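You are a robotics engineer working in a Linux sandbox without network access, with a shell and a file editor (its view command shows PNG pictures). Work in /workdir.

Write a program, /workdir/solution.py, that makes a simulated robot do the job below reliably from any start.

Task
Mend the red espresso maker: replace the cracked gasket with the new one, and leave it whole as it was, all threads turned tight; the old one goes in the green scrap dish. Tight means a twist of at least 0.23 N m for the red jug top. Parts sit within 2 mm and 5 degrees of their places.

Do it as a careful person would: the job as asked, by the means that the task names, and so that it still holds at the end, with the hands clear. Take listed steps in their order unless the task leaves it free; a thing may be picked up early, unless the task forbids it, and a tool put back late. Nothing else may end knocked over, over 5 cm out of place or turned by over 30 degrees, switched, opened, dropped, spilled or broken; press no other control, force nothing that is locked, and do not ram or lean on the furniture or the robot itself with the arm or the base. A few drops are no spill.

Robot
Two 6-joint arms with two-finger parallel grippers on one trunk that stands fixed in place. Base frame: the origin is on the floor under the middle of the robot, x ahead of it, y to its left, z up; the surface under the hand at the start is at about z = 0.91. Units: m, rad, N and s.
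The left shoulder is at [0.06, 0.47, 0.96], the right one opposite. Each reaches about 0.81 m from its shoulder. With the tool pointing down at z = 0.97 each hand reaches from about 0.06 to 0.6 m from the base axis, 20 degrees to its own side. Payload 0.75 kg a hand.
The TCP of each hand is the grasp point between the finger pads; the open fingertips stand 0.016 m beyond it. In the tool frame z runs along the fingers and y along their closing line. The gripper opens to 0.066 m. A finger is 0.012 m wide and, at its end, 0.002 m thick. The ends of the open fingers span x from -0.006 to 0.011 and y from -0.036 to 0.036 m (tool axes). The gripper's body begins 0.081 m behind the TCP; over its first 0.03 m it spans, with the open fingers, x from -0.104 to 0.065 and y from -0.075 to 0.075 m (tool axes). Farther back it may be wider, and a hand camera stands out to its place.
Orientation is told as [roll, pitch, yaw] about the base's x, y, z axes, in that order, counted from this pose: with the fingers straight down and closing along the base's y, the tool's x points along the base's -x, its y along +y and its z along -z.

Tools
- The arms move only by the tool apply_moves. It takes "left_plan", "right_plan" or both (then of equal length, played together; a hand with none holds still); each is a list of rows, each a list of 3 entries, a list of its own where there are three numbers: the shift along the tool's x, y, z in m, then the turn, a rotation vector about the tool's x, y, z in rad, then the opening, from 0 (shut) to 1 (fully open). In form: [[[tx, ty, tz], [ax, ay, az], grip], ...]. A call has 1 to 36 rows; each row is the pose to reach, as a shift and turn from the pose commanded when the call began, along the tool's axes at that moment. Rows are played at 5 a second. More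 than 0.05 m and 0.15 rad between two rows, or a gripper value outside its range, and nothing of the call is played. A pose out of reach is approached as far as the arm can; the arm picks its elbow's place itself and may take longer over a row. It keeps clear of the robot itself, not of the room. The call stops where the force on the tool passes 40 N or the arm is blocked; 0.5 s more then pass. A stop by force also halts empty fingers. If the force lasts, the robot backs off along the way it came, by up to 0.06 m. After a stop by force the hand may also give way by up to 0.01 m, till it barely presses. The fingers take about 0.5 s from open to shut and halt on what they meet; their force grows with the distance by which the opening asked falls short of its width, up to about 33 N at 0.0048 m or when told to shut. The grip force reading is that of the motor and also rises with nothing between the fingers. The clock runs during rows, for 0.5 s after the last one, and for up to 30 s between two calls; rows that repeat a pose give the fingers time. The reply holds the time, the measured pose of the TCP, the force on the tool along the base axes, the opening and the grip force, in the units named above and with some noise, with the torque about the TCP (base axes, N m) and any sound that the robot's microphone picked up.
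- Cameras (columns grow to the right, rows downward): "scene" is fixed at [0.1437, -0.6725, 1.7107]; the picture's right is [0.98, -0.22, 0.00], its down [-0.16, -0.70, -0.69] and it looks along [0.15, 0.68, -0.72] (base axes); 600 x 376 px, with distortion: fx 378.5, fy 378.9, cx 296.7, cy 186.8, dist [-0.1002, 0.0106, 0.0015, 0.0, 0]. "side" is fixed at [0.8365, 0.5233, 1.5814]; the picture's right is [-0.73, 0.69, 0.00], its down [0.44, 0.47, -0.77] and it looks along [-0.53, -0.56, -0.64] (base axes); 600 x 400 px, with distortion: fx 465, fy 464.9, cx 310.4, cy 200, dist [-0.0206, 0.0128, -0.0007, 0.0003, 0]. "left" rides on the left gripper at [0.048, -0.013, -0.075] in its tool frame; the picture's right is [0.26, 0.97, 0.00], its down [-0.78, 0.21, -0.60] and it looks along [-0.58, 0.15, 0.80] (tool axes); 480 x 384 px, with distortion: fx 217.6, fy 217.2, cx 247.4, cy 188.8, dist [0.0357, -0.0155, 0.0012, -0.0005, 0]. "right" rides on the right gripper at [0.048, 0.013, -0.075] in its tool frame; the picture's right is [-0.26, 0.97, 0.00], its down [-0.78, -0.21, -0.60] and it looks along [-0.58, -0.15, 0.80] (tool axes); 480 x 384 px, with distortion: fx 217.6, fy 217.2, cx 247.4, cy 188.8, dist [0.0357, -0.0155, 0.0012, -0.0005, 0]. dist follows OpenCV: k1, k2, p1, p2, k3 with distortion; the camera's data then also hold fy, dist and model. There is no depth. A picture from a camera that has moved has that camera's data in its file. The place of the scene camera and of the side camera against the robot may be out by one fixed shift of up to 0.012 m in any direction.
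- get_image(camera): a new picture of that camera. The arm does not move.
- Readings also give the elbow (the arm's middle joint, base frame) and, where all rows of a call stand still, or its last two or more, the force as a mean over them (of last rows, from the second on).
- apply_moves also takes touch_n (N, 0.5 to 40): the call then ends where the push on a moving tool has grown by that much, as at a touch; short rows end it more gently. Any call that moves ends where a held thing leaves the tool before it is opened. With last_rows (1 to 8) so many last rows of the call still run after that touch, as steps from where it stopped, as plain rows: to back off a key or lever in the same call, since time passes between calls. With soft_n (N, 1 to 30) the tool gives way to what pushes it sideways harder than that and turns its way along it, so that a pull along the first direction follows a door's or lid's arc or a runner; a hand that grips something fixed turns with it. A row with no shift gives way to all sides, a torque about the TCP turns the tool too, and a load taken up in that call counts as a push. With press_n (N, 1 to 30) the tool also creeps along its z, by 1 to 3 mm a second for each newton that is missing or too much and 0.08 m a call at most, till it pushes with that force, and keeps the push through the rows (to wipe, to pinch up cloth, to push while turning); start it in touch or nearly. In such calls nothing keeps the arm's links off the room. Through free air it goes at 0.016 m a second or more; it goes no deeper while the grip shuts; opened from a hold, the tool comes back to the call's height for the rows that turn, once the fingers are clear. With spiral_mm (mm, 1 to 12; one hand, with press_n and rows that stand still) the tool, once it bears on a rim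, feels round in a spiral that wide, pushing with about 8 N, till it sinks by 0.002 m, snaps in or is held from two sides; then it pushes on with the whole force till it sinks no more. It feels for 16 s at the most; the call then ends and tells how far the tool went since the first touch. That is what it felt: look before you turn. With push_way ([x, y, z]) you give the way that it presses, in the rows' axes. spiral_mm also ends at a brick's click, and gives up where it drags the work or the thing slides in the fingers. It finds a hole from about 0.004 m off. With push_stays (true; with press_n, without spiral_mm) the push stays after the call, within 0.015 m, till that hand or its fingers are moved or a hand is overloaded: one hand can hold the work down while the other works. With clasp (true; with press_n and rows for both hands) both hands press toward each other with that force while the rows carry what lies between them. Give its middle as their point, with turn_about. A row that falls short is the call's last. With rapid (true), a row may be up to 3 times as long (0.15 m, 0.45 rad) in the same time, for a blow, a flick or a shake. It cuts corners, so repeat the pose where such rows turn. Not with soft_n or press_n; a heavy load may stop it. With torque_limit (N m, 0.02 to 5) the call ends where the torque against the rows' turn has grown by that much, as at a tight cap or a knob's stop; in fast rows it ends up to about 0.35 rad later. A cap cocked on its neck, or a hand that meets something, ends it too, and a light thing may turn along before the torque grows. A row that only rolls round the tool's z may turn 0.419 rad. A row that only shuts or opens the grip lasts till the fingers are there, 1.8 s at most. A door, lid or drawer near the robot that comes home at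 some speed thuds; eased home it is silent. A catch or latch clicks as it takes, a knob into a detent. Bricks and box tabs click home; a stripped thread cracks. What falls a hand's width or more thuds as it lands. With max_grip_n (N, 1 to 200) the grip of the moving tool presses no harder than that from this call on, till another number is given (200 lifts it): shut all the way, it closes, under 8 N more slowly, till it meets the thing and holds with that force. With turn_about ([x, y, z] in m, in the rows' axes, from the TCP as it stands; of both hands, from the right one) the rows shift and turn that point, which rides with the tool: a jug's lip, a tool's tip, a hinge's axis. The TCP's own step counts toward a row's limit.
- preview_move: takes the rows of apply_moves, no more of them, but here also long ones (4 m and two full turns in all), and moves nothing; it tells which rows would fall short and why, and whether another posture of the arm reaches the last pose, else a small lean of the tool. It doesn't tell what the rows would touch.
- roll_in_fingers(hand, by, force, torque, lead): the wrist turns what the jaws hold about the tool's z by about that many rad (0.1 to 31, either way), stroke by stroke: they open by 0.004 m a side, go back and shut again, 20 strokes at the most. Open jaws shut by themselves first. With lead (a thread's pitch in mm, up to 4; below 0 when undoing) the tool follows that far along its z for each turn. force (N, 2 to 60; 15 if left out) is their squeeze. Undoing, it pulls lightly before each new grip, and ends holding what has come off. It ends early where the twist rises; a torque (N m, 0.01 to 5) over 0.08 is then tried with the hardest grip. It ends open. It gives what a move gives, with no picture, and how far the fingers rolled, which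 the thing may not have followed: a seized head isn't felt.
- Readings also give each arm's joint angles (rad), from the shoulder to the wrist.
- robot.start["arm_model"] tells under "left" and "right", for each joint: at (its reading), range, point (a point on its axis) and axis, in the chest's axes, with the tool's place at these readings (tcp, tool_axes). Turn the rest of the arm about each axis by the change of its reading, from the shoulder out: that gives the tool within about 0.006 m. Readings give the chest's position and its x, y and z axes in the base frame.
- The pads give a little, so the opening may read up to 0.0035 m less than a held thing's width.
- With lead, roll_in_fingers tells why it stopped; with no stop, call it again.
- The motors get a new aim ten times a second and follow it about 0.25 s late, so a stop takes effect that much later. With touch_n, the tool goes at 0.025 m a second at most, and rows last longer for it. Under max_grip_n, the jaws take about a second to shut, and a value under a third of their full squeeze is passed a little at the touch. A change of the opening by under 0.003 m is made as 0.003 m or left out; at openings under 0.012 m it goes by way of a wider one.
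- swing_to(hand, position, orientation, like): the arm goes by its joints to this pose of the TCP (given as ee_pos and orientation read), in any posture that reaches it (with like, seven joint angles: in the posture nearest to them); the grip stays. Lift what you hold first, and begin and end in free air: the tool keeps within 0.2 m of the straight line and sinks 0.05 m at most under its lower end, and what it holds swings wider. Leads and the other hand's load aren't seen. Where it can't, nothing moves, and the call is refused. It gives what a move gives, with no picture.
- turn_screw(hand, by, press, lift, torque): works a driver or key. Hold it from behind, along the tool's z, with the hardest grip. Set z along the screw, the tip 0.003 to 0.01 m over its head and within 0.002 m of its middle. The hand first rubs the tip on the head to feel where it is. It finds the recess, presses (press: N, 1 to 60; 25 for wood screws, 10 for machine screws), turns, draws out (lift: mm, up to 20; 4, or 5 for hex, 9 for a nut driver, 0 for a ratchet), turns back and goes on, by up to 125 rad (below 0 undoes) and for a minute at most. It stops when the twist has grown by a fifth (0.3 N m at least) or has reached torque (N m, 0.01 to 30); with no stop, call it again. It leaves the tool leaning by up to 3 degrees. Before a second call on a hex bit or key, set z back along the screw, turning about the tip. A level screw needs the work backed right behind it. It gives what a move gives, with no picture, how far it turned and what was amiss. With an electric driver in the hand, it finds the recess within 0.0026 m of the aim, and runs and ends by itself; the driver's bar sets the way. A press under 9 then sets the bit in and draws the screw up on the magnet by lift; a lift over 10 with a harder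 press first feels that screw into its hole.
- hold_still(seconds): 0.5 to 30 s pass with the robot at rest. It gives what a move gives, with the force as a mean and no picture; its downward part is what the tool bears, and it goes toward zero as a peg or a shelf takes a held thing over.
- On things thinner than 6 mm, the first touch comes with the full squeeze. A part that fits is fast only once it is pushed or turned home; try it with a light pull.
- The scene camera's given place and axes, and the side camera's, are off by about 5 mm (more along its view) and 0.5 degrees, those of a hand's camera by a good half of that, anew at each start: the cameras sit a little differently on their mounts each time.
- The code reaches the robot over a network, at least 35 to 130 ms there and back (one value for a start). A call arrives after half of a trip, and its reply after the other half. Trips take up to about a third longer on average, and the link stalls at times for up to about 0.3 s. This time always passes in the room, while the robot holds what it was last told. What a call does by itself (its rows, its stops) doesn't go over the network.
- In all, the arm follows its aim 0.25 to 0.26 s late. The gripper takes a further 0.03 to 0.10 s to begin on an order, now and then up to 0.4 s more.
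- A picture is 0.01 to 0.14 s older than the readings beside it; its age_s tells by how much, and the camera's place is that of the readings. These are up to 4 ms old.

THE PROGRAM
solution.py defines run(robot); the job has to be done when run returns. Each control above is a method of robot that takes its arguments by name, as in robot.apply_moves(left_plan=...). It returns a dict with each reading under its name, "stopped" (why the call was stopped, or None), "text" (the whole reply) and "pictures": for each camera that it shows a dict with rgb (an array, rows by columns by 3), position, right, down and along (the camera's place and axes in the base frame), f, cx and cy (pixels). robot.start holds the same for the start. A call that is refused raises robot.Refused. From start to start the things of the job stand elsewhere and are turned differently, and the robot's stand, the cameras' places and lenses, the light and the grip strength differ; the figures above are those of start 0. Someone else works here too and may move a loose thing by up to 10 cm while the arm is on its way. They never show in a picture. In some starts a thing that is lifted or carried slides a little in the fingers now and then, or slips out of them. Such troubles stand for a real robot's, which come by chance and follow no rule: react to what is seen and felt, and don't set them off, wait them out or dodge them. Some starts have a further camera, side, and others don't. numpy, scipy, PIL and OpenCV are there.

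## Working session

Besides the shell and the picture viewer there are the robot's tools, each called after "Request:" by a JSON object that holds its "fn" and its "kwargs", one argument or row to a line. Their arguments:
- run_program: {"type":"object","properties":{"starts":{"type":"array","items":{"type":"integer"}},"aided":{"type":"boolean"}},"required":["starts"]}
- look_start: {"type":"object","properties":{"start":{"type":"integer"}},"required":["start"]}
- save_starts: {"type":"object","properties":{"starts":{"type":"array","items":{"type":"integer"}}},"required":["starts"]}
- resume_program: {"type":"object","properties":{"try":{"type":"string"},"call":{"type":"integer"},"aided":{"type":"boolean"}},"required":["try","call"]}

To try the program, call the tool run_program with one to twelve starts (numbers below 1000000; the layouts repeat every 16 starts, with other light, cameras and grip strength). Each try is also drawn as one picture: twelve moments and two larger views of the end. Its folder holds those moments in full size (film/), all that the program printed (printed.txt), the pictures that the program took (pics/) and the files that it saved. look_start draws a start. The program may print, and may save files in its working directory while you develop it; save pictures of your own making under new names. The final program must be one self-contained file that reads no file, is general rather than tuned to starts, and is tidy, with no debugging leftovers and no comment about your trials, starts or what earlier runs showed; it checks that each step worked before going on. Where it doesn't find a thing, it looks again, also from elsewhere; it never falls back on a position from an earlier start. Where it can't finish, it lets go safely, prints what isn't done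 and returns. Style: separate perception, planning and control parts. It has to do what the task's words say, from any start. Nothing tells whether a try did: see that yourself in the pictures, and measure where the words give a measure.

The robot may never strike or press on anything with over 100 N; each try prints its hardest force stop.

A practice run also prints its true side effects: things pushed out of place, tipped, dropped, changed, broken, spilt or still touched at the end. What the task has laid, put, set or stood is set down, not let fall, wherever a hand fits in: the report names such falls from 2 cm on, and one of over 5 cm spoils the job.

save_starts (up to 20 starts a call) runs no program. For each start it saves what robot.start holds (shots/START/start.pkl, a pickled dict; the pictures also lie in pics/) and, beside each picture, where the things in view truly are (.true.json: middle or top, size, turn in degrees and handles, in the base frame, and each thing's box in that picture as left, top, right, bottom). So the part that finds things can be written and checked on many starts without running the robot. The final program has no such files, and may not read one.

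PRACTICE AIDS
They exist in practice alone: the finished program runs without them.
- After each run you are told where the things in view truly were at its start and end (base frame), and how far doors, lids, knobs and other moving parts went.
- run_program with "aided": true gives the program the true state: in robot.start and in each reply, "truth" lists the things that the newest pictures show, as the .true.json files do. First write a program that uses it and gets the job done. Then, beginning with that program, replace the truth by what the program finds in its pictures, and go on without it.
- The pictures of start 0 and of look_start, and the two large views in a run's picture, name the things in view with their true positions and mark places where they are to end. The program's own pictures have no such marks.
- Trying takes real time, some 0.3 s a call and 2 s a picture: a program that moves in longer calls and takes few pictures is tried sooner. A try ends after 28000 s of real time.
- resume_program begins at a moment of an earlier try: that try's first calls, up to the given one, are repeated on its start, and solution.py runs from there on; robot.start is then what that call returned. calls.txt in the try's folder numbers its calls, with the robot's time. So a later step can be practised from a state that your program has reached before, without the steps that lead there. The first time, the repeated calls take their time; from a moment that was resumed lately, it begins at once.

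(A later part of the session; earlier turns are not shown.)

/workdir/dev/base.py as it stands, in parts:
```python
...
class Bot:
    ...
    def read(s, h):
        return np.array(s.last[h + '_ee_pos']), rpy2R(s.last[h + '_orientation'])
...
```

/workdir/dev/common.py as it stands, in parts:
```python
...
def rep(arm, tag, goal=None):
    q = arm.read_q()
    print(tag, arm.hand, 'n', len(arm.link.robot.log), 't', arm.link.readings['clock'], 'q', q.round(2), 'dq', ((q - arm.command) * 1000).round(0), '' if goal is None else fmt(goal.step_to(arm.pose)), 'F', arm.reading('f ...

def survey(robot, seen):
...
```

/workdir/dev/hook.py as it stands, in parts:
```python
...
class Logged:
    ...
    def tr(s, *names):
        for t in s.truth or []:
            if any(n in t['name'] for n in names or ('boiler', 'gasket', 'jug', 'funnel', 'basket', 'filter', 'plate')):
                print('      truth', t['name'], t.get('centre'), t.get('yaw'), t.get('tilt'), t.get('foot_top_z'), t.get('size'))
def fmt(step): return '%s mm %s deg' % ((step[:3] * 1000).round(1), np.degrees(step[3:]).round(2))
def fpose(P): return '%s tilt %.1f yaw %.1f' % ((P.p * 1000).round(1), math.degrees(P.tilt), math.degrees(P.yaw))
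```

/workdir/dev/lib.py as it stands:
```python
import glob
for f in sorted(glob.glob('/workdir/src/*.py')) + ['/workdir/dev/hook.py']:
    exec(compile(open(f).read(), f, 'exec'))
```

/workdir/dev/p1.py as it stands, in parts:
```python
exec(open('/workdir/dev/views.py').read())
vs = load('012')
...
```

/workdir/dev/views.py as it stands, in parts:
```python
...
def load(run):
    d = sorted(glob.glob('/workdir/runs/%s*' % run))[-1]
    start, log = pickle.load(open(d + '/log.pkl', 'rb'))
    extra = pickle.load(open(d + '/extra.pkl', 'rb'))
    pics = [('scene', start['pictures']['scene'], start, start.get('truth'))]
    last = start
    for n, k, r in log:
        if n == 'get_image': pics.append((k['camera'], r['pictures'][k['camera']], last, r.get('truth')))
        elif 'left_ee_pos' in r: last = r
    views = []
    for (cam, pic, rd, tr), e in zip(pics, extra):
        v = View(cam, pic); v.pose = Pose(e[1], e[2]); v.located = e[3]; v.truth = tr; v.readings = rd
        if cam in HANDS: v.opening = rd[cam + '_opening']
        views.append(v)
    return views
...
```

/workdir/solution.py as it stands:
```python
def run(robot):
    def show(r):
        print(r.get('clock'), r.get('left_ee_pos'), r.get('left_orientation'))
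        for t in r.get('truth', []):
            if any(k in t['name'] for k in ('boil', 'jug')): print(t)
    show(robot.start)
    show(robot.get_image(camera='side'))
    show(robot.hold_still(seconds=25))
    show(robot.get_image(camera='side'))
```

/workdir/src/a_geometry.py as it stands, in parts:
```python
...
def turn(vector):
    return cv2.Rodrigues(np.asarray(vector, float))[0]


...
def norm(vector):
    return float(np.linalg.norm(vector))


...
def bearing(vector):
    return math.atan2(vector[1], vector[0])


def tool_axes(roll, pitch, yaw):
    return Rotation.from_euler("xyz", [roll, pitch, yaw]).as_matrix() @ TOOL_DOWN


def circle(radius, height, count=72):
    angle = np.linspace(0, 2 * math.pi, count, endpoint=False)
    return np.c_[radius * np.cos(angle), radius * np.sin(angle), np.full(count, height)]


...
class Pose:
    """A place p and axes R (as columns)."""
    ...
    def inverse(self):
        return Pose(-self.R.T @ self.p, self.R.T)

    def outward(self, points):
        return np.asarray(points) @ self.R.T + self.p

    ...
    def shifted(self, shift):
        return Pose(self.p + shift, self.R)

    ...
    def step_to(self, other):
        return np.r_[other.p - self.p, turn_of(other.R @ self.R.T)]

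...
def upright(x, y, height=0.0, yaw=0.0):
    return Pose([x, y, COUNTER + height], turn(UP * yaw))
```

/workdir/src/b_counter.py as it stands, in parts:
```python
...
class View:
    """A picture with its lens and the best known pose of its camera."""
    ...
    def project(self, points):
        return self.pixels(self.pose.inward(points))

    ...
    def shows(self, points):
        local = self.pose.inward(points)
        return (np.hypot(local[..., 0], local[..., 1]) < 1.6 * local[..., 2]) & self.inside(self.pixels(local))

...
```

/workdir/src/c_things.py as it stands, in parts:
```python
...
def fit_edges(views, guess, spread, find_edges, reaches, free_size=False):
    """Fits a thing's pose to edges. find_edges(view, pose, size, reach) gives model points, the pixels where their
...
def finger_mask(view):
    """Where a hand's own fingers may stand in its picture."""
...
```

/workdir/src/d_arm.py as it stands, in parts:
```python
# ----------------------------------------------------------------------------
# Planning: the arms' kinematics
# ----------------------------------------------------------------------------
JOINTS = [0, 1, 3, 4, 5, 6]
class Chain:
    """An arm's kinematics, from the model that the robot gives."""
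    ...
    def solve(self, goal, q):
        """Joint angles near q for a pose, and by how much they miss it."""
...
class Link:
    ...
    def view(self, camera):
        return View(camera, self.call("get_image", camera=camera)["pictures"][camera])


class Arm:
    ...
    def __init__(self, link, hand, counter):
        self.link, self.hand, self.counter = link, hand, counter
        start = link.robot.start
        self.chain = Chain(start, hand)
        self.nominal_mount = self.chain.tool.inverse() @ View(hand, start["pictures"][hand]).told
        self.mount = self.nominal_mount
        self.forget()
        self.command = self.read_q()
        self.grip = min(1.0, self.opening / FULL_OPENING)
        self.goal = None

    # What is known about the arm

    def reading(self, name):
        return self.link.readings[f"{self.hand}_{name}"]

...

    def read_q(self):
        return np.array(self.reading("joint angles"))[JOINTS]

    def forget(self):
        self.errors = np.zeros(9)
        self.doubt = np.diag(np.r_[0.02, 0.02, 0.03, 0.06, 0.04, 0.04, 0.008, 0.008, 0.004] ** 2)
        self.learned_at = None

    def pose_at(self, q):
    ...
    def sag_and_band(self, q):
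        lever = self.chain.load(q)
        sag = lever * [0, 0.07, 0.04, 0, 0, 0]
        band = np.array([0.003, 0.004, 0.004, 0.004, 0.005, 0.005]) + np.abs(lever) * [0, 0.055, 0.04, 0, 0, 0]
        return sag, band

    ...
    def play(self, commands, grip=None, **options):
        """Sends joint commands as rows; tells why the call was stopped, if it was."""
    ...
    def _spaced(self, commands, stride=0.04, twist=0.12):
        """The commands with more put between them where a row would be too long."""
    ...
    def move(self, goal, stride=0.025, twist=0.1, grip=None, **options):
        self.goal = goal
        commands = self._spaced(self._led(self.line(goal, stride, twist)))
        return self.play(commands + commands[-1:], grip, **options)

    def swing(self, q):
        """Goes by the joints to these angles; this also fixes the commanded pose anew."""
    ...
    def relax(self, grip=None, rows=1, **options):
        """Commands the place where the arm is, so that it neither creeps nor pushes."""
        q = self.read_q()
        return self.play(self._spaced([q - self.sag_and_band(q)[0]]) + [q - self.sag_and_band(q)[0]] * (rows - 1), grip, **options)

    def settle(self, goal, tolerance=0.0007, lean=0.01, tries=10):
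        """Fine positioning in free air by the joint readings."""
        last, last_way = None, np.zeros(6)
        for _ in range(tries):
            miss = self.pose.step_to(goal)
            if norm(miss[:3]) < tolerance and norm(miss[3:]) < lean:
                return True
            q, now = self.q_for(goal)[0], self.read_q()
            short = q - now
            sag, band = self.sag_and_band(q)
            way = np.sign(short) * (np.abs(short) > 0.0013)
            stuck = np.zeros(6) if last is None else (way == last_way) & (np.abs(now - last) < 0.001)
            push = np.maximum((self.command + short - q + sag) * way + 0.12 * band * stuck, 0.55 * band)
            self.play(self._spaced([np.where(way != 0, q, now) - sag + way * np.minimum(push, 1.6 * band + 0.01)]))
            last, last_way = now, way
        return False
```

View /workdir/pics/m.png

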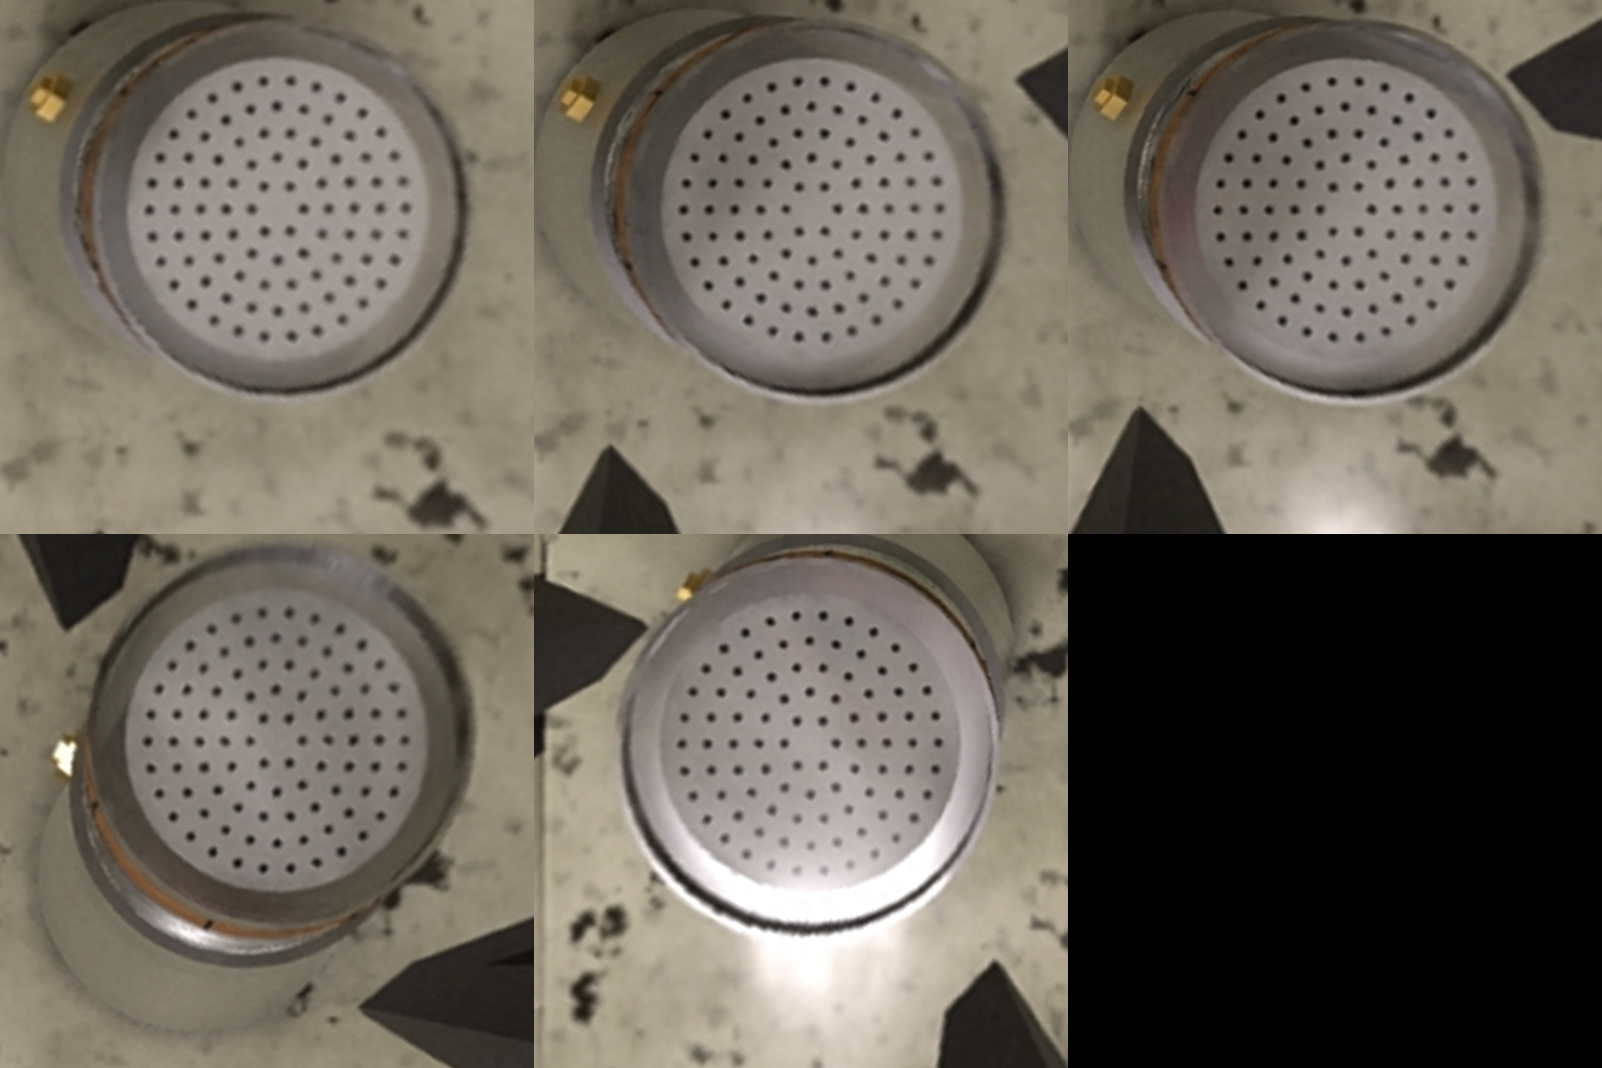

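```bash
cd /workdir; cat >> src/c_things.py <<'EOF'
# The filter plate's frame lies in its perforated floor.
PLATE_HOLES = np.vstack([circle(0.00385 * ring, 0.0, 6 * ring) for ring in range(1, 6)])


def plane_view(view, image, pose, half, step):
    """The image as it would look on the xy plane of a pose; rows run along its y."""
    x, y = np.meshgrid(*[np.arange(-round(half / step), round(half / step) + 1) * step] * 2)
    points = pose.outward(np.stack([x, y, np.zeros_like(x)], -1))
    pixels = view.project(points).astype(np.float32)
    flat = cv2.remap(image, pixels[..., 0], pixels[..., 1], cv2.INTER_CUBIC, borderMode=cv2.BORDER_REPLICATE)
    return flat, view.shows(points) & (cv2.remap(finger_mask(view), pixels[..., 0], pixels[..., 1], 0) == 0)


def hole_pattern(view, pose, half, step):
    grey, valid = plane_view(view, np.log(view.rgb.mean(2).astype(np.float32) + 0.1 * view.level), pose, half, step)
    dark = cv2.GaussianBlur(grey, (0, 0), 0.0013 / step) - cv2.GaussianBlur(grey, (0, 0), 0.0004 / step)
    return np.clip(dark, -0.05, 0.12) * valid, valid


def spot_plate(view, guess, reach):
    """The filter plate's rough pose in the plane of the guess, by the pattern of its holes; None if it isn't there."""
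    step = 0.0005
    pattern = hole_pattern(view, guess, reach + 0.022, step)[0]
    best = (0.0, None)
    for size in (0.96, 1.0, 1.04):
        for yaw in np.radians(np.arange(0, 60, 4.0)):
            stencil = np.zeros((89, 89), np.float32)
            for hole in PLATE_HOLES @ turn(UP * yaw).T * size / step + 44:
                cv2.circle(stencil, (int(hole[0] * 16), int(hole[1] * 16)), 14, 1.0, -1, cv2.LINE_8, 4)
            stencil = cv2.GaussianBlur(stencil, (0, 0), 1.0) - cv2.GaussianBlur(stencil, (0, 0), 2.6)
            energy = np.sqrt(cv2.blur(pattern ** 2, (70, 70))[44:-44, 44:-44].clip(0) + 0.01 ** 2) * 70 * norm(stencil)
            _, score, _, corner = cv2.minMaxLoc(cv2.matchTemplate(pattern, stencil, cv2.TM_CCORR) / energy)
            if score > best[0]:
                place = guess.outward(np.r_[(np.array(corner) + 44 - len(pattern) // 2) * step, 0])
                best = (score, Pose(view.pose.p + (place - view.pose.p) / size, guess.R @ turn(UP * yaw)))
    spot_plate.score = best[0]
    return best[1] if best[0] > 0.35 else None


def hole_edges(view, pose, size, reach):
    """Where the holes are seen, each given twice: for its column and for its row."""
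    step = 0.00025
    pattern, valid = hole_pattern(view, pose, 0.024, step)
    places = PLATE_HOLES[:, :2] * size
    window = np.stack(np.mgrid[-6:7, -6:7], -1).reshape(-1, 2) * step
    window = window[np.linalg.norm(window, axis=1) < 0.0016]
    sought = map_coordinates(valid.astype(np.uint8), places.T[::-1] / step + len(pattern) // 2, order=0) > 0
    for _ in range(3):
        around = (places[:, None] + window) / step + len(pattern) // 2
        weight = np.maximum(map_coordinates(pattern, [around[..., 1], around[..., 0]], order=1), 0) ** 2
        places = places + weight @ window / (weight.sum(1, keepdims=True) + 1e-9)
    good = sought & (weight.max(1) > 0.015 ** 2)
    pixels = view.project(pose.outward(np.c_[places, np.zeros(len(places))][good]))
    return (np.repeat(PLATE_HOLES[good], 2, 0), np.repeat(pixels, 2, 0), np.tile(2 * np.eye(2), (good.sum(), 1)),
            2 * max(int(sought.sum()), 45))


def find_plate(view, guess, reach):
    """The filter plate's full pose, or None."""
    pose = spot_plate(view, guess, reach)
    if pose is None:
        return None
    pose, _, share = fit_edges([view], pose, np.repeat([0.005, 0.15], 3), hole_edges, (3, 3, 3))
    return pose if share > 0.6 else None


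EOF
cat > dev/p2.py <<'EOF'
exec(open('/workdir/dev/views.py').read())
vs = load('012')
nominal = Chain(vs[0].readings, 'left').tool.inverse() @ View('left', vs[0].readings['pictures']['left']).told
for v in vs[-9:-3]:
    v.mount = nominal
    t = time.time(); p = find_plate(v, upright(0.379, 0.1185, 0.064), 0.03)
    print(spot_plate.score, p and fpose(p), p and np.degrees(p.R[:2, 2]).round(2), round(time.time() - t, 2))
    if p:
        P, size, share = fit_edges([v], p, np.repeat([0.005, 0.15], 3), hole_edges, (3,)); print('   share', share)
        a, b, c, d = hole_edges(v, p, 1, 3); print('   rms px', np.sqrt(((v.project(p.outward(a)) - b) ** 2).mean()), d)
v = vs[-5]; p = find_plate(v, upright(0.379, 0.1185, 0.064), 0.03)
p = Pose(p.p, turn(UP * p.yaw))
print(fit_edges(vs[-8:-3], p, np.repeat([0.005, 0.15], 3), hole_edges, (3, 3, 3), True)[1:])
EOF
python dev/p2.py
```

```text
0.0 None None 0.04
0.9058536887168884 [380.6 127.2 973.9] tilt 0.4 yaw 0.4 [ 0.26 -0.24] 0.07
   share 1.0
   rms px 0.061292285971801204 180
0.9143452048301697 [380.6 127.2 974. ] tilt 0.2 yaw 0.3 [ 0.21 -0.02] 0.08
   share 1.0
   rms px 0.058993345011421575 180
0.9182140827178955 [380.6 127.1 974. ] tilt 0.2 yaw 0.3 [ 0.22 -0.  ] 0.08
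   share 1.0
   rms px 0.06202752488260445 180
0.9304782152175903 [380.4 127.5 974. ] tilt 0.0 yaw 0.3 [0.02 0.03] 0.08
   share 1.0
   rms px 0.05826040861744035 180
0.8893361687660217 [380.3 127.1 973.8] tilt 0.2 yaw 0.2 [ 0.13 -0.08] 0.08
   share 1.0
   rms px 0.053610586733521454 180
(np.float64(0.9951046053778967), 1.0)
```

```bash
cd /workdir; sed -i 's/circle(0.00385 \* ring/circle(0.00383 * ring/' src/c_things.py; sed -n 144,160p runs/012*/calls.txt
python - <<'EOF'
s=open('/workdir/src/d_arm.py').read()
s=s.replace('''    def read_q(self):
        return np.array(self.reading("joint angles"))[JOINTS]
''','''    def read_q(self):
        """The joint angles, whose readings come in coarse steps, refined by the reading of the tool's pose."""
        q = np.array(self.reading("joint angles"))[JOINTS]
        pose, jacobian = self.chain.jacobian(q)
        miss = pose.step_to(Pose(self.reading("ee_pos"), tool_axes(*self.reading("orientation"))))
        noise = np.diag(np.repeat([0.2, 2.5], 3) ** 2)
        return q + jacobian.T @ np.linalg.solve(jacobian @ jacobian.T + noise, miss)
''')
open('/workdir/dev/d_arm_new.py','w').write(s)
EOF
python - <<'EOF'
exec(open('/workdir/dev/lib.py').read())
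s, log = pickle.load(open('/workdir/runs/012_start0/log.pkl', 'rb'))
for h in HANDS:
    ch = Chain(s, h); d = []
    for n, k, r in log:
        if 'left_ee_pos' in r: d.append(ch.pose(np.array(r[h+'_joint angles'])[JOINTS]).step_to(Pose(r[h+'_ee_pos'], tool_axes(*r[h+'_orientation']))))
    print(np.mean(d, 0) * 1000, np.std(d, 0) * 1000)
print([ (r['right_ee_pos'], r['right_orientation'], r['right_joint angles']) for n,k,r in log[140:156] if 'left_ee_pos' in r][:8])
p=[r for n,k,r in log if n=='get_image'][-4]['pictures']['left']; print({k:v for k,v in p.items() if k!='rgb'})
EOF
```

```text
144 213.0 s apply_moves
145 213.1 s get_image
146 216.1 s swing_to
147 217.3 s apply_moves
148 217.4 s get_image
149 219.2 s apply_moves
150 219.3 s get_image
151 220.9 s apply_moves
152 221.0 s get_image
153 225.4 s apply_moves
154 225.6 s get_image
155 233.0 s apply_moves
156 233.1 s get_image
157 237.3 s apply_moves
158 239.9 s apply_moves
159 242.3 s apply_moves
160 242.4 s get_image
[ 0.0346  0.1254  0.0462 -0.1971 -0.0098 -0.3119] [0.2578 0.2512 0.3339 0.9956 1.0924 1.0373]
[-0.0506 -0.0175 -0.1548 -0.102  -0.1682 -0.173 ] [0.3412 0.2692 0.3623 0.8621 0.8826 1.1716]
[([0.2601, -0.018, 1.0159], [0.132, -1.196, 0.613], [1.375, 0.073, 0.0, 2.086, -1.784, 0.586, 2.131]), ([0.2601, -0.0181, 1.016], [0.132, -1.196, 0.613], [1.375, 0.072, 0.0, 2.086, -1.784, 0.586, 2.131]), ([0.26, -0.0182, 1.0161], [0.132, -1.196, 0.613], [1.375, 0.072, 0.0, 2.087, -1.784, 0.586, 2.131]), ([0.2598, -0.0187, 1.0164], [0.135, -1.196, 0.611], [1.375, 0.07, 0.0, 2.087, -1.784, 0.586, 2.131]), ([0.2598, -0.0188, 1.0166], [0.135, -1.196, 0.611], [1.375, 0.07, 0.0, 2.087, -1.784, 0.586, 2.131]), ([0.2597, -0.0189, 1.0168], [0.135, -1.196, 0.611], [1.375, 0.07, 0.0, 2.087, -1.784, 0.588, 2.131]), ([0.2595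, -0.0187, 1.0171], [0.136, -1.197, 0.609], [1.375, 0.068, 0.0, 2.087, -1.784, 0.588, 2.129]), ([0.2594, -0.0189, 1.0176], [0.138, -1.198, 0.607], [1.375, 0.066, 0.0, 2.089, -1.782, 0.588, 2.129])]
{'position': array([0.4036, 0.1606, 1.07  ]), 'right': array([ 0.8841, -0.4651, -0.0439]), 'down': array([-0.3185, -0.6687,  0.6718]), 'along': array([-0.3418, -0.5801, -0.7394]), 'f': 217.6, 'cx': 247.4, 'cy': 188.8, 'fy': 217.2, 'dist': array([ 0.0357, -0.0155,  0.0012, -0.0005,  0.    ]), 'model': 'radial', 'age_s': 0.043}
```

```bash
cd /workdir; cp dev/d_arm_new.py src/d_arm.py; rm dev/d_arm_new.py; cat >> dev/common.py <<'EOF'

STIFF = np.array([125, 280, 250, 95, 90, 11.0])
def rejoin(robot, seen):
    link, cm, L, R, jug = survey(robot, seen)
    assert not robot.replaying
    link.readings = robot.r.start
    for arm in (L, R):
        arm.grip = 0.0 if arm.reading('grasp_force') > 1.5 else min(1, arm.opening / FULL_OPENING)
        q = arm.read_q(); arm.swing(q)
    def look(arm, *names):
        before = arm.pose; v = arm.look(); seen.append(v); print('  located', v.located, v.matches, 'surprise', fmt(before.step_to(arm.pose)))
        if names: robot.tr(*names)
        return v
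    return link, cm, L, R, look
EOF
cat > dev/e12.py <<'EOF'
RESUME = ('012', 8)
def explore(robot, seen):
    link, cm, L, R, look = rejoin(robot, seen)
    pot = upright(0.3806, 0.127); az = bearing(pot.p - L.chain.shoulder)
    L.move(Pose(pot.p + UP * 0.105, tool_axes(0, 0, az))); look(L)
    q = L.read_q(); sag, band = L.sag_and_band(q); print('q', q, 'sag', sag, 'band', band)
    amp = band + 0.008
    rec = []
    levels = list(np.linspace(0, 1, 9)) + list(np.linspace(1, -1, 21))[1:] + list(np.linspace(-1, 1, 21))[1:] + [0] * 6
    for i, s in enumerate(levels):
        L.play([q - sag + amp * s])
        r = L.read_q(); line = '%5.2f' % s, ((L.command - q) * 1000).round(1), ((r - q) * 1000).round(1), ((r - L.command) * 1000).round(1)
        print(*line)
        if i % 4 == 0:
            v = look(L); p = find_plate(v, upright(0.3806, 0.127, 0.064), 0.02); print('     plate', fpose(p), 'errors', (L.errors * 1000).round(1))
EOF
cat src/*.py dev/hook.py dev/common.py dev/e12.py > solution.py
```

```text
(no output)
```

Request:
{"fn": "resume_program", "kwargs": {
  "try": "012_start0",
  "call": 152,
  "aided": true
}}

```text
start 0: the program ran to its end; ended at 288 s after 73 calls; force stops 0; side effects: none; picture: runs/014_start0/film.png
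truly, at the start (base frame, m): two-cup boiler middle [0.379, 0.115, 0.939], turned -136.0 degrees; new gasket middle [0.442, -0.023, 0.932], turned -96.0 degrees; red jug top middle [0.387, 0.123, 1.013], turned -136.0 degrees; scrap top [0.485, 0.299, 0.914], turned 148.0 degrees; green scrap dish middle [0.485, 0.299, 0.919], turned 148.0 degrees; spares box middle [0.442, -0.023, 0.92], turned -96.0 degrees; kitchen scale tare button middle [0.664, 0.185, 0.929], slid to -0.0 (shut 0.0, open 0.002)
truly, at the end (base frame, m): two-cup boiler middle [0.379, 0.119, 0.939], turned -120.0 degrees; two-cup funnel middle [0.379, 0.119, 0.944], turned -119.0 degrees; new gasket middle [0.442, -0.023, 0.932], turned -96.0 degrees; filter plate middle [0.379, 0.119, 0.974], turned -119.0 degrees; red jug top middle [0.339, 0.32, 0.963], turned 172.0 degrees; cracked gasket middle [0.379, 0.119, 0.971], turned -119.0 degrees; scrap top [0.485, 0.299, 0.914], turned 148.0 degrees; spares box middle [0.442, -0.023, 0.92], turned -96.0 degrees; green scrap dish middle [0.485, 0.299, 0.919], turned 148.0 degrees; kitchen scale tare button middle [0.664, 0.185, 0.929], slid to -0.0 (shut 0.0, open 0.002); pantry cupboard drawer middle [0.54, 0.285, 0.781], slid to 0.0 (shut 0.0, open 0.475); saucer middle [0.7, 0.05, 0.918], turned -90.0 degrees; top cutlery unit drawer middle [0.54, -0.148, 0.78], slid to 0.0 (shut 0.0, open 0.475); saucer middle [0.68, -0.09, 0.918], turned -90.0 degrees; kitchen scale middle [0.75, 0.24, 0.919], turned -90.0 degrees
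truly, parts that move: kitchen scale tare button slides from 0 (shut) to 2 (open) mm: -0 at the start, -0 to -0 on the way, -0 at the end; top cutlery unit drawer slides from 0 (shut) to 475 (open) mm: 0 at the start, 0 to 0 on the way, 0 at the end; pantry cupboard drawer slides from 0 (shut) to 475 (open) mm: 0 at the start, 0 to 0 on the way, 0 at the end
1.9] [-0.9 11.2  2.5 -3.7 -2.2 -1.9]
 0.10 [  1.1 -21.   -5.8   1.2   1.3   1.3] [ -1.  -12.8  -2.9   0.2  -1.8  -0.5] [-2.1  8.2  2.9 -1.  -3.1 -1.8]
 0.20 [  2.2 -17.9  -3.8   2.4   2.6   2.6] [  0.7 -13.   -0.7   0.2  -0.5  -0.2] [-1.5  4.9  3.1 -2.2 -3.1 -2.8]
  located True 571 surprise [ 0.1 -0.1 -0.1] mm [-0.02  0.02  0.01] deg
     plate [380.4 127.3 974.5] tilt 0.3 yaw 0.3 errors [  29.3    8.7   -2.  -108.9  -17.8    9.6   -3.7    1.9    1.6]
 0.30 [  3.3 -14.8  -1.9   3.6   3.9   3.9] [  1.9 -12.1   0.3  -0.1   0.2   1.7] [-1.4  2.7  2.1 -3.7 -3.7 -2.2]
 0.40 [  4.4 -11.7   0.1   4.8   5.2   5.2] [  2.2 -10.3   1.7   2.    6.9   1.9] [-2.2  1.4  1.6 -2.8  1.7 -3.3]
 0.50 [ 5.5 -8.6  2.1  6.   6.5  6.5] [ 2.4 -9.6  9.   2.1  6.6  1.9] [-3.1 -1.   6.9 -3.9  0.1 -4.6]
 0.60 [ 6.6 -5.5  4.1  7.2  7.8  7.8] [ 4.2 -4.8 10.6  2.   6.3  3.8] [-2.4  0.8  6.5 -5.2 -1.5 -4. ]
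  located True 556 surprise [-0.2 -0.3 -0.1] mm [-0.04  0.08 -0.06] deg
     plate [380.5 127.2 974.4] tilt 0.2 yaw 0.3 errors [  29.1    9.3   -2.8 -107.5  -17.2    8.4   -3.9    1.8    1.6]
 0.70 [ 7.7 -2.4  6.1  8.4  9.1  9.1] [ 4.4  0.5 11.   7.   8.6  3.7] [-3.3  3.   4.9 -1.4 -0.5 -5.4]
 0.80 [ 8.8  0.7  8.   9.6 10.4 10.4] [ 4.7  2.5 14.3  7.1  6.9  3.6] [-4.1  1.8  6.3 -2.5 -3.5 -6.8]
 0.90 [ 9.9  3.7 10.  10.8 11.7 11.7] [ 7.   6.1 14.6  6.8 10.6  6.6] [-2.9  2.3  4.6 -4.  -1.1 -5.1]
 1.00 [11.   6.8 12.  12.  13.  13. ] [ 7.6  6.3 23.3 10.2  5.5  6.7] [-3.4 -0.5 11.3 -1.8 -7.5 -6.3]
  located True 549 surprise [0.2 0.2 0.1] mm [ 0.06 -0.02  0.02] deg
     plate [380.5 127.2 974.5] tilt 0.2 yaw 0.3 errors [  29.     9.4   -3.6 -108.3  -16.     8.6   -3.8    1.9    1.5]
 0.00 [  0.  -24.1  -7.8   0.    0.    0. ] [4.2 7.8 4.  1.9 6.4 3.6] [ 4.2 31.9 11.8  1.9  6.4  3.6]
 0.00 [  0.  -24.1  -7.8   0.    0.    0. ] [4.1 8.3 0.8 1.9 6.8 1.8] [ 4.1 32.4  8.6  1.9  6.8  1.8]
 0.00 [  0.  -24.1  -7.8   0.    0.    0. ] [3.9 8.  0.3 1.9 6.6 1.8] [ 3.9 32.1  8.1  1.9  6.6  1.8]
 0.00 [  0.  -24.1  -7.8   0.    0.    0. ] [ 3.8  7.5 -0.9  0.1  6.7  1.8] [ 3.8 31.6  6.9  0.1  6.7  1.8]
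  located True 552 surprise [-0.1 -0.1 -0.1] mm [ 0.   -0.04  0.02] deg
     plate [380.5 127.2 974.4] tilt 0.2 yaw 0.3 errors [  29.5    9.5   -3.5 -108.8  -16.5    9.4   -3.8    1.9    1.4]
 0.00 [  0.  -24.1  -7.8   0.    0.    0. ] [ 3.5  7.  -1.7  0.1  6.3  1.9] [ 3.5 31.1  6.1  0.1  6.3  1.9]
 0.00 [  0.  -24.1  -7.8   0.    0.    0. ] [ 3.9  7.  -3.  -0.1  6.9  1.8] [ 3.9 31.   4.8 -0.1  6.9  1.8]
```

```bash
cd /workdir; sed -n '/RESUMED/,$p' runs/014*/printed.txt | cut -c1-170 | tail -90
```

```text
mount [ 4.3  0.1 -5. ] mm [ 0.11 -0.07  0.01] deg
jug [381.2 123.9 910. ] tilt 0.0 yaw -0.0 1.006708842054045 0.6185185185185185
jug [381.2 123.9 910. ] tilt 0.0 yaw 44.0
errors [ 1.69  0.47 -0.25 -6.28 -0.87  0.37] [-3.9  1.6  1.4]
errors [-0.5  -0.43  0.77  1.53  0.58 -2.41] [8.  8.3 3. ]
  located True 557 surprise [-0.3  0.3 -0.7] mm [0.03 0.08 0.18] deg
q [ 0.7864  0.3955  1.1552  0.1098  1.5936 -0.0139] sag [ 0.      0.0241  0.0078 -0.     -0.      0.    ] band [0.003  0.0229 0.0118 0.004  0.005  0.005 ]
 0.00 [  0.  -24.1  -7.8   0.    0.    0. ] [ 0.3 -1.3  0.5 -0.   1.9  1.8] [ 0.3 22.8  8.2 -0.   1.9  1.8]
  located True 564 surprise [ 0.3 -0.1  0.2] mm [-0.04 -0.04 -0.06] deg
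     plate [380.5 127.2 974.5] tilt 0.3 yaw 0.3 errors [  29.3    9.    -2.4 -109.   -17.5    8.3   -3.9    1.9    1.8]
 0.12 [  1.4 -20.2  -5.3   1.5   1.6   1.6] [ 0.1 -1.6  1.5  3.  -1.8  1.7] [-1.3 18.6  6.9  1.5 -3.5  0.1]
 0.25 [  2.8 -16.4  -2.8   3.    3.2   3.3] [ 2.3 -2.1  3.7  2.  -0.4  1.7] [-0.5 14.3  6.5 -1.  -3.6 -1.5]
 0.38 [  4.1 -12.5  -0.4   4.5   4.9   4.9] [ 4.  -1.8  3.6  1.9  1.4  3.7] [-0.1 10.6  4.  -2.6 -3.4 -1.1]
 0.50 [ 5.5 -8.6  2.1  6.   6.5  6.5] [ 3.8 -1.6  5.8  6.8  1.5  3.7] [-1.7  7.1  3.7  0.8 -5.  -2.8]
  located True 541 surprise [ 0.   0.3 -0.4] mm [0.05 0.07 0.01] deg
     plate [380.5 127.3 974.5] tilt 0.3 yaw 0.3 errors [  28.8    9.4   -1.8 -108.7  -17.1    7.9   -3.9    1.9    1.8]
 0.62 [ 6.9 -4.8  4.6  7.5  8.1  8.1] [3.9 2.  7.3 6.9 7.2 3.8] [-2.9  6.8  2.8 -0.6 -0.9 -4.3]
 0.75 [ 8.2 -0.9  7.1  9.   9.7  9.8] [ 6.2  5.5  7.5  7.2 10.9  6.5] [-2.   6.4  0.5 -1.8  1.2 -3.2]
 0.88 [ 9.6  3.   9.5 10.5 11.4 11.4] [ 8.1 10.9  7.4  7.2 14.2  8.7] [-1.6  7.9 -2.1 -3.3  2.8 -2.7]
 1.00 [11.   6.8 12.  12.  13.  13. ] [ 8.8 12.8  8.7 11.8 13.3  8.8] [-2.2  5.9 -3.3 -0.2  0.3 -4.2]
  located True 553 surprise [-0.1 -0.1 -0.3] mm [0.09 0.04 0.05] deg
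     plate [380.5 127.2 974.5] tilt 0.1 yaw 0.3 errors [  29.3   10.4   -2.7 -109.2  -15.6    9.2   -3.8    1.9    1.7]
 0.90 [ 9.9  3.7 10.  10.8 11.7 11.7] [11.  17.5  9.1 10.  13.2 11. ] [ 1.1 13.8 -0.9 -0.8  1.5 -0.7]
 0.80 [ 8.8  0.7  8.   9.6 10.4 10.4] [11.1 17.9 13.8 10.1 15.8 10.7] [ 2.3 17.2  5.7  0.5  5.4  0.3]
 0.70 [ 7.7 -2.4  6.1  8.4  9.1  9.1] [ 9.1 17.6 13.6 10.1 15.7  8.7] [ 1.4 20.   7.5  1.7  6.6 -0.4]
 0.60 [ 6.6 -5.5  4.1  7.2  7.8  7.8] [ 7.6 17.7 13.8  9.1 10.9  8.7] [ 1.  23.3  9.7  1.9  3.1  0.9]
  located True 535 surprise [ 0.2 -0.1  0.6] mm [-0.08 -0.19 -0.08] deg
     plate [380.5 127.2 974.3] tilt 0.3 yaw 0.3 errors [  29.9    8.8   -1.9 -110.7  -18.1    8.5   -3.7    1.9    1.8]
 0.50 [ 5.5 -8.6  2.1  6.   6.5  6.5] [ 7.7 17.3 13.3  5.2 10.3  7. ] [ 2.2 26.  11.2 -0.8  3.8  0.5]
 0.40 [  4.4 -11.7   0.1   4.8   5.2   5.2] [ 6.5 17.  12.9  5.4 10.1  6.8] [ 2.1 28.7 12.8  0.6  4.9  1.6]
 0.30 [  3.3 -14.8  -1.9   3.6   3.9   3.9] [ 6.4 16.1 12.5  5.4  6.4  6.8] [ 3.1 30.9 14.3  1.8  2.5  2.9]
 0.20 [  2.2 -17.9  -3.8   2.4   2.6   2.6] [ 6.3 16.1 10.8  5.4  6.7  6.7] [ 4.1 34.  14.6  3.   4.1  4.1]
  located True 550 surprise [-0.1  0.1 -0.2] mm [0.04 0.06 0.04] deg
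     plate [380.5 127.2 974.5] tilt 0.2 yaw 0.3 errors [  29.7    9.3   -2.1 -110.3  -17.1    9.    -3.7    1.9    1.8]
 0.10 [  1.1 -21.   -5.8   1.2   1.3   1.3] [ 5.6 16.1  8.9  0.1  3.7  4.9] [ 4.5 37.1 14.7 -1.1  2.4  3.6]
 0.00 [  0.  -24.1  -7.8   0.    0.    0. ] [ 4.8 14.1  9.1  0.2 -3.1  3.8] [ 4.8 38.2 16.9  0.2 -3.1  3.8]
-0.10 [ -1.1 -27.2  -9.8  -1.2  -1.3  -1.3] [ 3.3 14.2  7.9  0.3 -2.7  3.8] [ 4.4 41.4 17.6  1.5 -1.4  5.1]
-0.20 [ -2.2 -30.3 -11.8  -2.4  -2.6  -2.6] [ 1.3 10.9  7.   0.4 -5.   1.8] [ 3.5 41.1 18.8  2.8 -2.4  4.4]
  located True 550 surprise [-0.1 -0.1  0.2] mm [-0.04 -0.02 -0.04] deg
     plate [380.5 127.2 974.4] tilt 0.2 yaw 0.3 errors [  29.8    8.7   -1.9 -110.1  -17.5    8.4   -3.7    1.9    1.7]
-0.30 [ -3.3 -33.4 -13.7  -3.6  -3.9  -3.9] [ 0.5  9.5 -3.1 -3.7 -1.6  0. ] [ 3.8 42.9 10.6 -0.1  2.3  3.9]
-0.40 [ -4.4 -36.5 -15.7  -4.8  -5.2  -5.2] [-1.5  7.  -3.3 -3.7 -3.5 -2. ] [ 2.9 43.5 12.4  1.1  1.7  3.2]
-0.50 [ -5.5 -39.5 -17.7  -6.   -6.5  -6.5] [-3.6  6.3 -6.3 -3.6 -3.3 -3.2] [ 1.9 45.8 11.4  2.4  3.2  3.3]
-0.60 [ -6.6 -42.6 -19.7  -7.2  -7.8  -7.8] [ -4.4   0.6 -12.1  -3.9  -8.7  -5.1] [ 2.2 43.3  7.6  3.3 -0.9  2.7]
  located True 571 surprise [ 0.1 -0.1  0.2] mm [-0.07 -0.03  0.06] deg
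     plate [380.5 127.3 974.5] tilt 0.2 yaw 0.3 errors [  29.6    8.3   -2.3 -109.7  -18.     9.4   -3.7    2.     1.7]
-0.70 [ -7.7 -45.7 -21.6  -8.4  -9.1  -9.1] [ -5.8  -1.2 -13.5  -3.8  -8.2  -5.3] [ 1.9 44.5  8.1  4.6  0.9  3.8]
-0.80 [ -8.8 -48.8 -23.6  -9.6 -10.4 -10.4] [ -6.   -2.  -15.   -7.   -8.1  -5.3] [ 2.8 46.8  8.6  2.6  2.3  5.1]
-0.90 [ -9.9 -51.9 -25.6 -10.8 -11.7 -11.7] [ -8.6  -8.2 -15.4  -7.1  -8.8  -9.1] [ 1.3 43.7 10.2  3.7  2.9  2.6]
-1.00 [-11.  -55.  -27.6 -12.  -13.  -13. ] [ -8.8  -9.9 -17.  -10.4 -10.2  -9.2] [ 2.2 45.1 10.6  1.6  2.8  3.8]
  located True 561 surprise [-0.3 -0.  -0.2] mm [0.04 0.07 0.01] deg
     plate [380.5 127.3 974.5] tilt 0.4 yaw 0.3 errors [  29.9    8.5   -1.9 -109.3  -17.3    9.8   -3.7    1.9    1.7]
-0.90 [ -9.9 -51.9 -25.6 -10.8 -11.7 -11.7] [ -9.  -11.6 -17.2 -10.4 -10.5  -8.9] [ 0.9 40.3  8.4  0.4  1.2  2.8]
-0.80 [ -8.8 -48.8 -23.6  -9.6 -10.4 -10.4] [ -9.  -11.3 -18.7  -8.5 -10.3  -8.9] [-0.2 37.5  4.9  1.1  0.1  1.5]
-0.70 [ -7.7 -45.7 -21.6  -8.4  -9.1  -9.1] [ -8.9 -11.7 -18.6  -8.5  -9.9  -8.9] [-1.2 34.   3.1 -0.1 -0.8  0.2]
-0.60 [ -6.6 -42.6 -19.7  -7.2  -7.8  -7.8] [ -7.9 -11.5 -19.2  -8.6  -6.6  -7.3] [-1.3 31.2  0.5 -1.4  1.2  0.5]
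  located True 566 surprise [ 0.1 -0.1  0. ] mm [-0.04 -0.02 -0.03] deg
     plate [380.5 127.2 974.5] tilt 0.2 yaw 0.3 errors [  29.9    8.4   -1.9 -109.   -17.9    9.4   -3.7    2.     1.6]
-0.50 [ -5.5 -39.5 -17.7  -6.   -6.5  -6.5] [ -7.4 -13.2  -8.4  -8.4 -13.   -7.3] [-1.9 26.3  9.2 -2.4 -6.5 -0.8]
-0.40 [ -4.4 -36.5 -15.7  -4.8  -5.2  -5.2] [ -5.6 -13.3  -8.5  -5.2 -11.   -5.3] [-1.2 23.1  7.2 -0.4 -5.8 -0.1]
-0.30 [ -3.3 -33.4 -13.7  -3.6  -3.9  -3.9] [ -5.3 -13.3  -8.6  -5.1  -9.1  -5.2] [-2.  20.1  5.2 -1.5 -5.2 -1.3]
-0.20 [ -2.2 -30.3 -11.8  -2.4  -2.6  -2.6] [ -2.6 -12.9  -8.   -4.8  -3.7  -3. ] [-0.4 17.3  3.8 -2.4 -1.1 -0.4]
  located True 567 surprise [0.1 0.2 0.1] mm [ 0.02 -0.    0.03] deg
     plate [380.5 127.3 974.4] tilt 0.2 yaw 0.3 errors [  29.6    8.1   -1.6 -109.3  -17.7    9.7   -3.7    2.     1.6]
-0.10 [ -1.1 -27.2  -9.8  -1.2  -1.3  -1.3] [ -2.4 -13.5  -5.2  -4.8  -3.5  -2.1] [-1.3 13.6  4.6 -3.6 -2.2 -0.8]
 0.00 [  0.  -24.1  -7.8   0.    0.    0. ] [ -0.9 -12.9  -5.3  -3.7  -2.2  -1.9] [-0.9 11.2  2.5 -3.7 -2.2 -1.9]
 0.10 [  1.1 -21.   -5.8   1.2   1.3   1.3] [ -1.  -12.8  -2.9   0.2  -1.8  -0.5] [-2.1  8.2  2.9 -1.  -3.1 -1.8]
 0.20 [  2.2 -17.9  -3.8   2.4   2.6   2.6] [  0.7 -13.   -0.7   0.2  -0.5  -0.2] [-1.5  4.9  3.1 -2.2 -3.1 -2.8]
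  located True 571 surprise [ 0.1 -0.1 -0.1] mm [-0.02  0.02  0.01] deg
     plate [380.4 127.3 974.5] tilt 0.3 yaw 0.3 errors [  29.3    8.7   -2.  -108.9  -17.8    9.6   -3.7    1.9    1.6]
 0.30 [  3.3 -14.8  -1.9   3.6   3.9   3.9] [  1.9 -12.1   0.3  -0.1   0.2   1.7] [-1.4  2.7  2.1 -3.7 -3.7 -2.2]
 0.40 [  4.4 -11.7   0.1   4.8   5.2   5.2] [  2.2 -10.3   1.7   2.    6.9   1.9] [-2.2  1.4  1.6 -2.8  1.7 -3.3]
 0.50 [ 5.5 -8.6  2.1  6.   6.5  6.5] [ 2.4 -9.6  9.   2.1  6.6  1.9] [-3.1 -1.   6.9 -3.9  0.1 -4.6]
 0.60 [ 6.6 -5.5  4.1  7.2  7.8  7.8] [ 4.2 -4.8 10.6  2.   6.3  3.8] [-2.4  0.8  6.5 -5.2 -1.5 -4. ]
  located True 556 surprise [-0.2 -0.3 -0.1] mm [-0.04  0.08 -0.06] deg
     plate [380.5 127.2 974.4] tilt 0.2 yaw 0.3 errors [  29.1    9.3   -2.8 -107.5  -17.2    8.4   -3.9    1.8    1.6]
 0.70 [ 7.7 -2.4  6.1  8.4  9.1  9.1] [ 4.4  0.5 11.   7.   8.6  3.7] [-3.3  3.   4.9 -1.4 -0.5 -5.4]
 0.80 [ 8.8  0.7  8.   9.6 10.4 10.4] [ 4.7  2.5 14.3  7.1  6.9  3.6] [-4.1  1.8  6.3 -2.5 -3.5 -6.8]
 0.90 [ 9.9  3.7 10.  10.8 11.7 11.7] [ 7.   6.1 14.6  6.8 10.6  6.6] [-2.9  2.3  4.6 -4.  -1.1 -5.1]
 1.00 [11.   6.8 12.  12.  13.  13. ] [ 7.6  6.3 23.3 10.2  5.5  6.7] [-3.4 -0.5 11.3 -1.8 -7.5 -6.3]
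  located True 549 surprise [0.2 0.2 0.1] mm [ 0.06 -0.02  0.02] deg
     plate [380.5 127.2 974.5] tilt 0.2 yaw 0.3 errors [  29.     9.4   -3.6 -108.3  -16.     8.6   -3.8    1.9    1.5]
 0.00 [  0.  -24.1  -7.8   0.    0.    0. ] [4.2 7.8 4.  1.9 6.4 3.6] [ 4.2 31.9 11.8  1.9  6.4  3.6]
 0.00 [  0.  -24.1  -7.8   0.    0.    0. ] [4.1 8.3 0.8 1.9 6.8 1.8] [ 4.1 32.4  8.6  1.9  6.8  1.8]
 0.00 [  0.  -24.1  -7.8   0.    0.    0. ] [3.9 8.  0.3 1.9 6.6 1.8] [ 3.9 32.1  8.1  1.9  6.6  1.8]
 0.00 [  0.  -24.1  -7.8   0.    0.    0. ] [ 3.8  7.5 -0.9  0.1  6.7  1.8] [ 3.8 31.6  6.9  0.1  6.7  1.8]
  located True 552 surprise [-0.1 -0.1 -0.1] mm [ 0.   -0.04  0.02] deg
     plate [380.5 127.2 974.4] tilt 0.2 yaw 0.3 errors [  29.5    9.5   -3.5 -108.8  -16.5    9.4   -3.8    1.9    1.4]
 0.00 [  0.  -24.1  -7.8   0.    0.    0. ] [ 3.5  7.  -1.7  0.1  6.3  1.9] [ 3.5 31.1  6.1  0.1  6.3  1.9]
 0.00 [  0.  -24.1  -7.8   0.    0.    0. ] [ 3.9  7.  -3.  -0.1  6.9  1.8] [ 3.9 31.   4.8 -0.1  6.9  1.8]
```

```bash
cd /workdir; python - <<'EOF'
s=open('/workdir/src/d_arm.py').read()
i=s.index('    def settle(')
s=s[:i]+'''    def miss(self, goal):
        """The step from the tool to a goal, along and about the goal's own axes."""
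        return (self.pose.step_to(goal).reshape(2, 3) @ goal.R).ravel()

    def settle(self, goal, slack, tries=20):
        """Fine positioning in free air, till the miss is within the slack on each of the tool's axes."""
        self.goal = goal
        for attempt in range(tries):
            q, miss = self.read_q(), self.miss(goal) / slack
            if np.abs(miss).max() < 1:
                if attempt:
                    return True
                self.relax()
                continue
            effect = np.kron(np.eye(2), goal.R.T) @ self.chain.jacobian(q + self.errors[:6])[1] / slack[:, None]
            step = best_joint_step(effect, miss)
            way, driven = np.sign(step), np.flatnonzero(step)
            sag, band = self.sag_and_band(q)
            edges = (way > 0).astype(int), np.arange(6)
            rest = q + step - sag
            drive = self._spaced([rest + way * band * self.stickiness[edges]])
            if self.play(drive + drive[-1:] * 3 + [rest]):
                return False
            short = (q + step - self.read_q()) * way + 0.002 * (np.abs(self.read_q() - q) < 0.3 * np.abs(step))
            self.stickiness[edges] = np.clip(self.stickiness[edges] + 0.5 * np.isin(range(6), driven) * short / band, 0.2, 2.5)
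        return False


'''
s=s.replace('''        self.goal = None
''','''        self.goal = None
        self.stickiness = np.full((2, 6), 0.85)
''')
s=s.replace('''# ----------------------------------------------------------------------------
# Control: one arm''','''JOINT_SCATTER = np.array([0.0010, 0.0013, 0.0030, 0.0016, 0.0022, 0.0014])


def best_joint_step(effect, miss):
    """A joint that is moved at all lands with some scatter, so only those move that are worth it."""
    options = []
    for code in range(1, 64):
        used = np.array([bool(code >> k & 1) for k in range(6)])
        step = np.zeros(6)
        step[used] = np.linalg.solve(effect[:, used].T @ effect[:, used] + np.eye(used.sum()) / 0.05 ** 2,
                                     effect[:, used].T @ miss)
        left = (miss - effect @ step) ** 2 + ((effect * JOINT_SCATTER * used) ** 2).sum(1)
        options.append((float((left ** 2).sum() + norm(step / 0.05) ** 2), code, step))
    return min(options)[2]


# ----------------------------------------------------------------------------
# Control: one arm''')
open('/workdir/src/d_arm.py','w').write(s)
EOF
cat > dev/e13.py <<'EOF'
RESUME = ('012', 8)
TIP = np.array([0.0045, 0, 0.0166])
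def explore(robot, seen):
    link, cm, L, R, look = rejoin(robot, seen)
    pot = upright(0.3806, 0.127); az = bearing(pot.p - L.chain.shoulder)
    Rt = tool_axes(0, 0, az)
    def at(c, h): return Pose(np.r_[c[:2], COUNTER + h] - Rt @ TIP, Rt)
    def settle(goal, slack):
        n = len(robot.log); ok = L.settle(goal, slack); print('settle', ok, len(robot.log) - n, fmt(L.miss(goal)), L.stickiness.round(1).tolist())
    FINE = np.array([0.002, 0.0007, 0.0005, 0.007, 0.02, 0.05])
    L.move(at(pot.p, 0.085)); v = look(L); plate = find_plate(v, upright(0.3806, 0.127, 0.064), 0.02); print('plate', fpose(plate))
    for h in (0.0655, 0.064, 0.063, 0.062, 0.0605):
        L.move(at(plate.p, 0.072), 0.006); v = look(L); plate = find_plate(v, upright(*plate.p[:2], 0.064), 0.02); print('plate', fpose(plate))
        settle(at(plate.p, 0.072), FINE * 2)
        goal = at(plate.p, h + plate.p[2] - 0.974)
        print('=== height', h)
        settle(goal, FINE); v = look(L); print('miss', fmt(L.miss(goal)))
        L.relax(0.0, 6, max_grip_n=4); rep(L, 'shut'); v = look(L); print('miss', fmt(L.miss(goal)))
        p = find_plate(v, upright(*plate.p[:2], 0.064), 0.02); print('plate', fpose(p), 'in hand', fpose(L.pose.inverse() @ p))
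        here = L.pose
        L.move(here.shifted(UP * 0.012), 0.003); rep(L, 'lifted'); v = look(L)
        p = find_plate(v, upright(*plate.p[:2], 0.076), 0.02) or find_plate(v, upright(*plate.p[:2], 0.064), 0.02); print('plate', fpose(p), 'in hand', fpose(L.pose.inverse() @ p))
        seen.append(link.view('side')); robot.tr('boiler', 'crack', 'funnel', 'plate')
        settle(here.shifted(UP * 0.004), FINE * 2); settle(here, FINE)
        L.relax(1.0, 4); seen.append(link.view('side')); robot.tr('boiler', 'crack', 'funnel', 'plate')
EOF
cat src/*.py dev/hook.py dev/common.py dev/e13.py > solution.py
```

```text
(no output)
```

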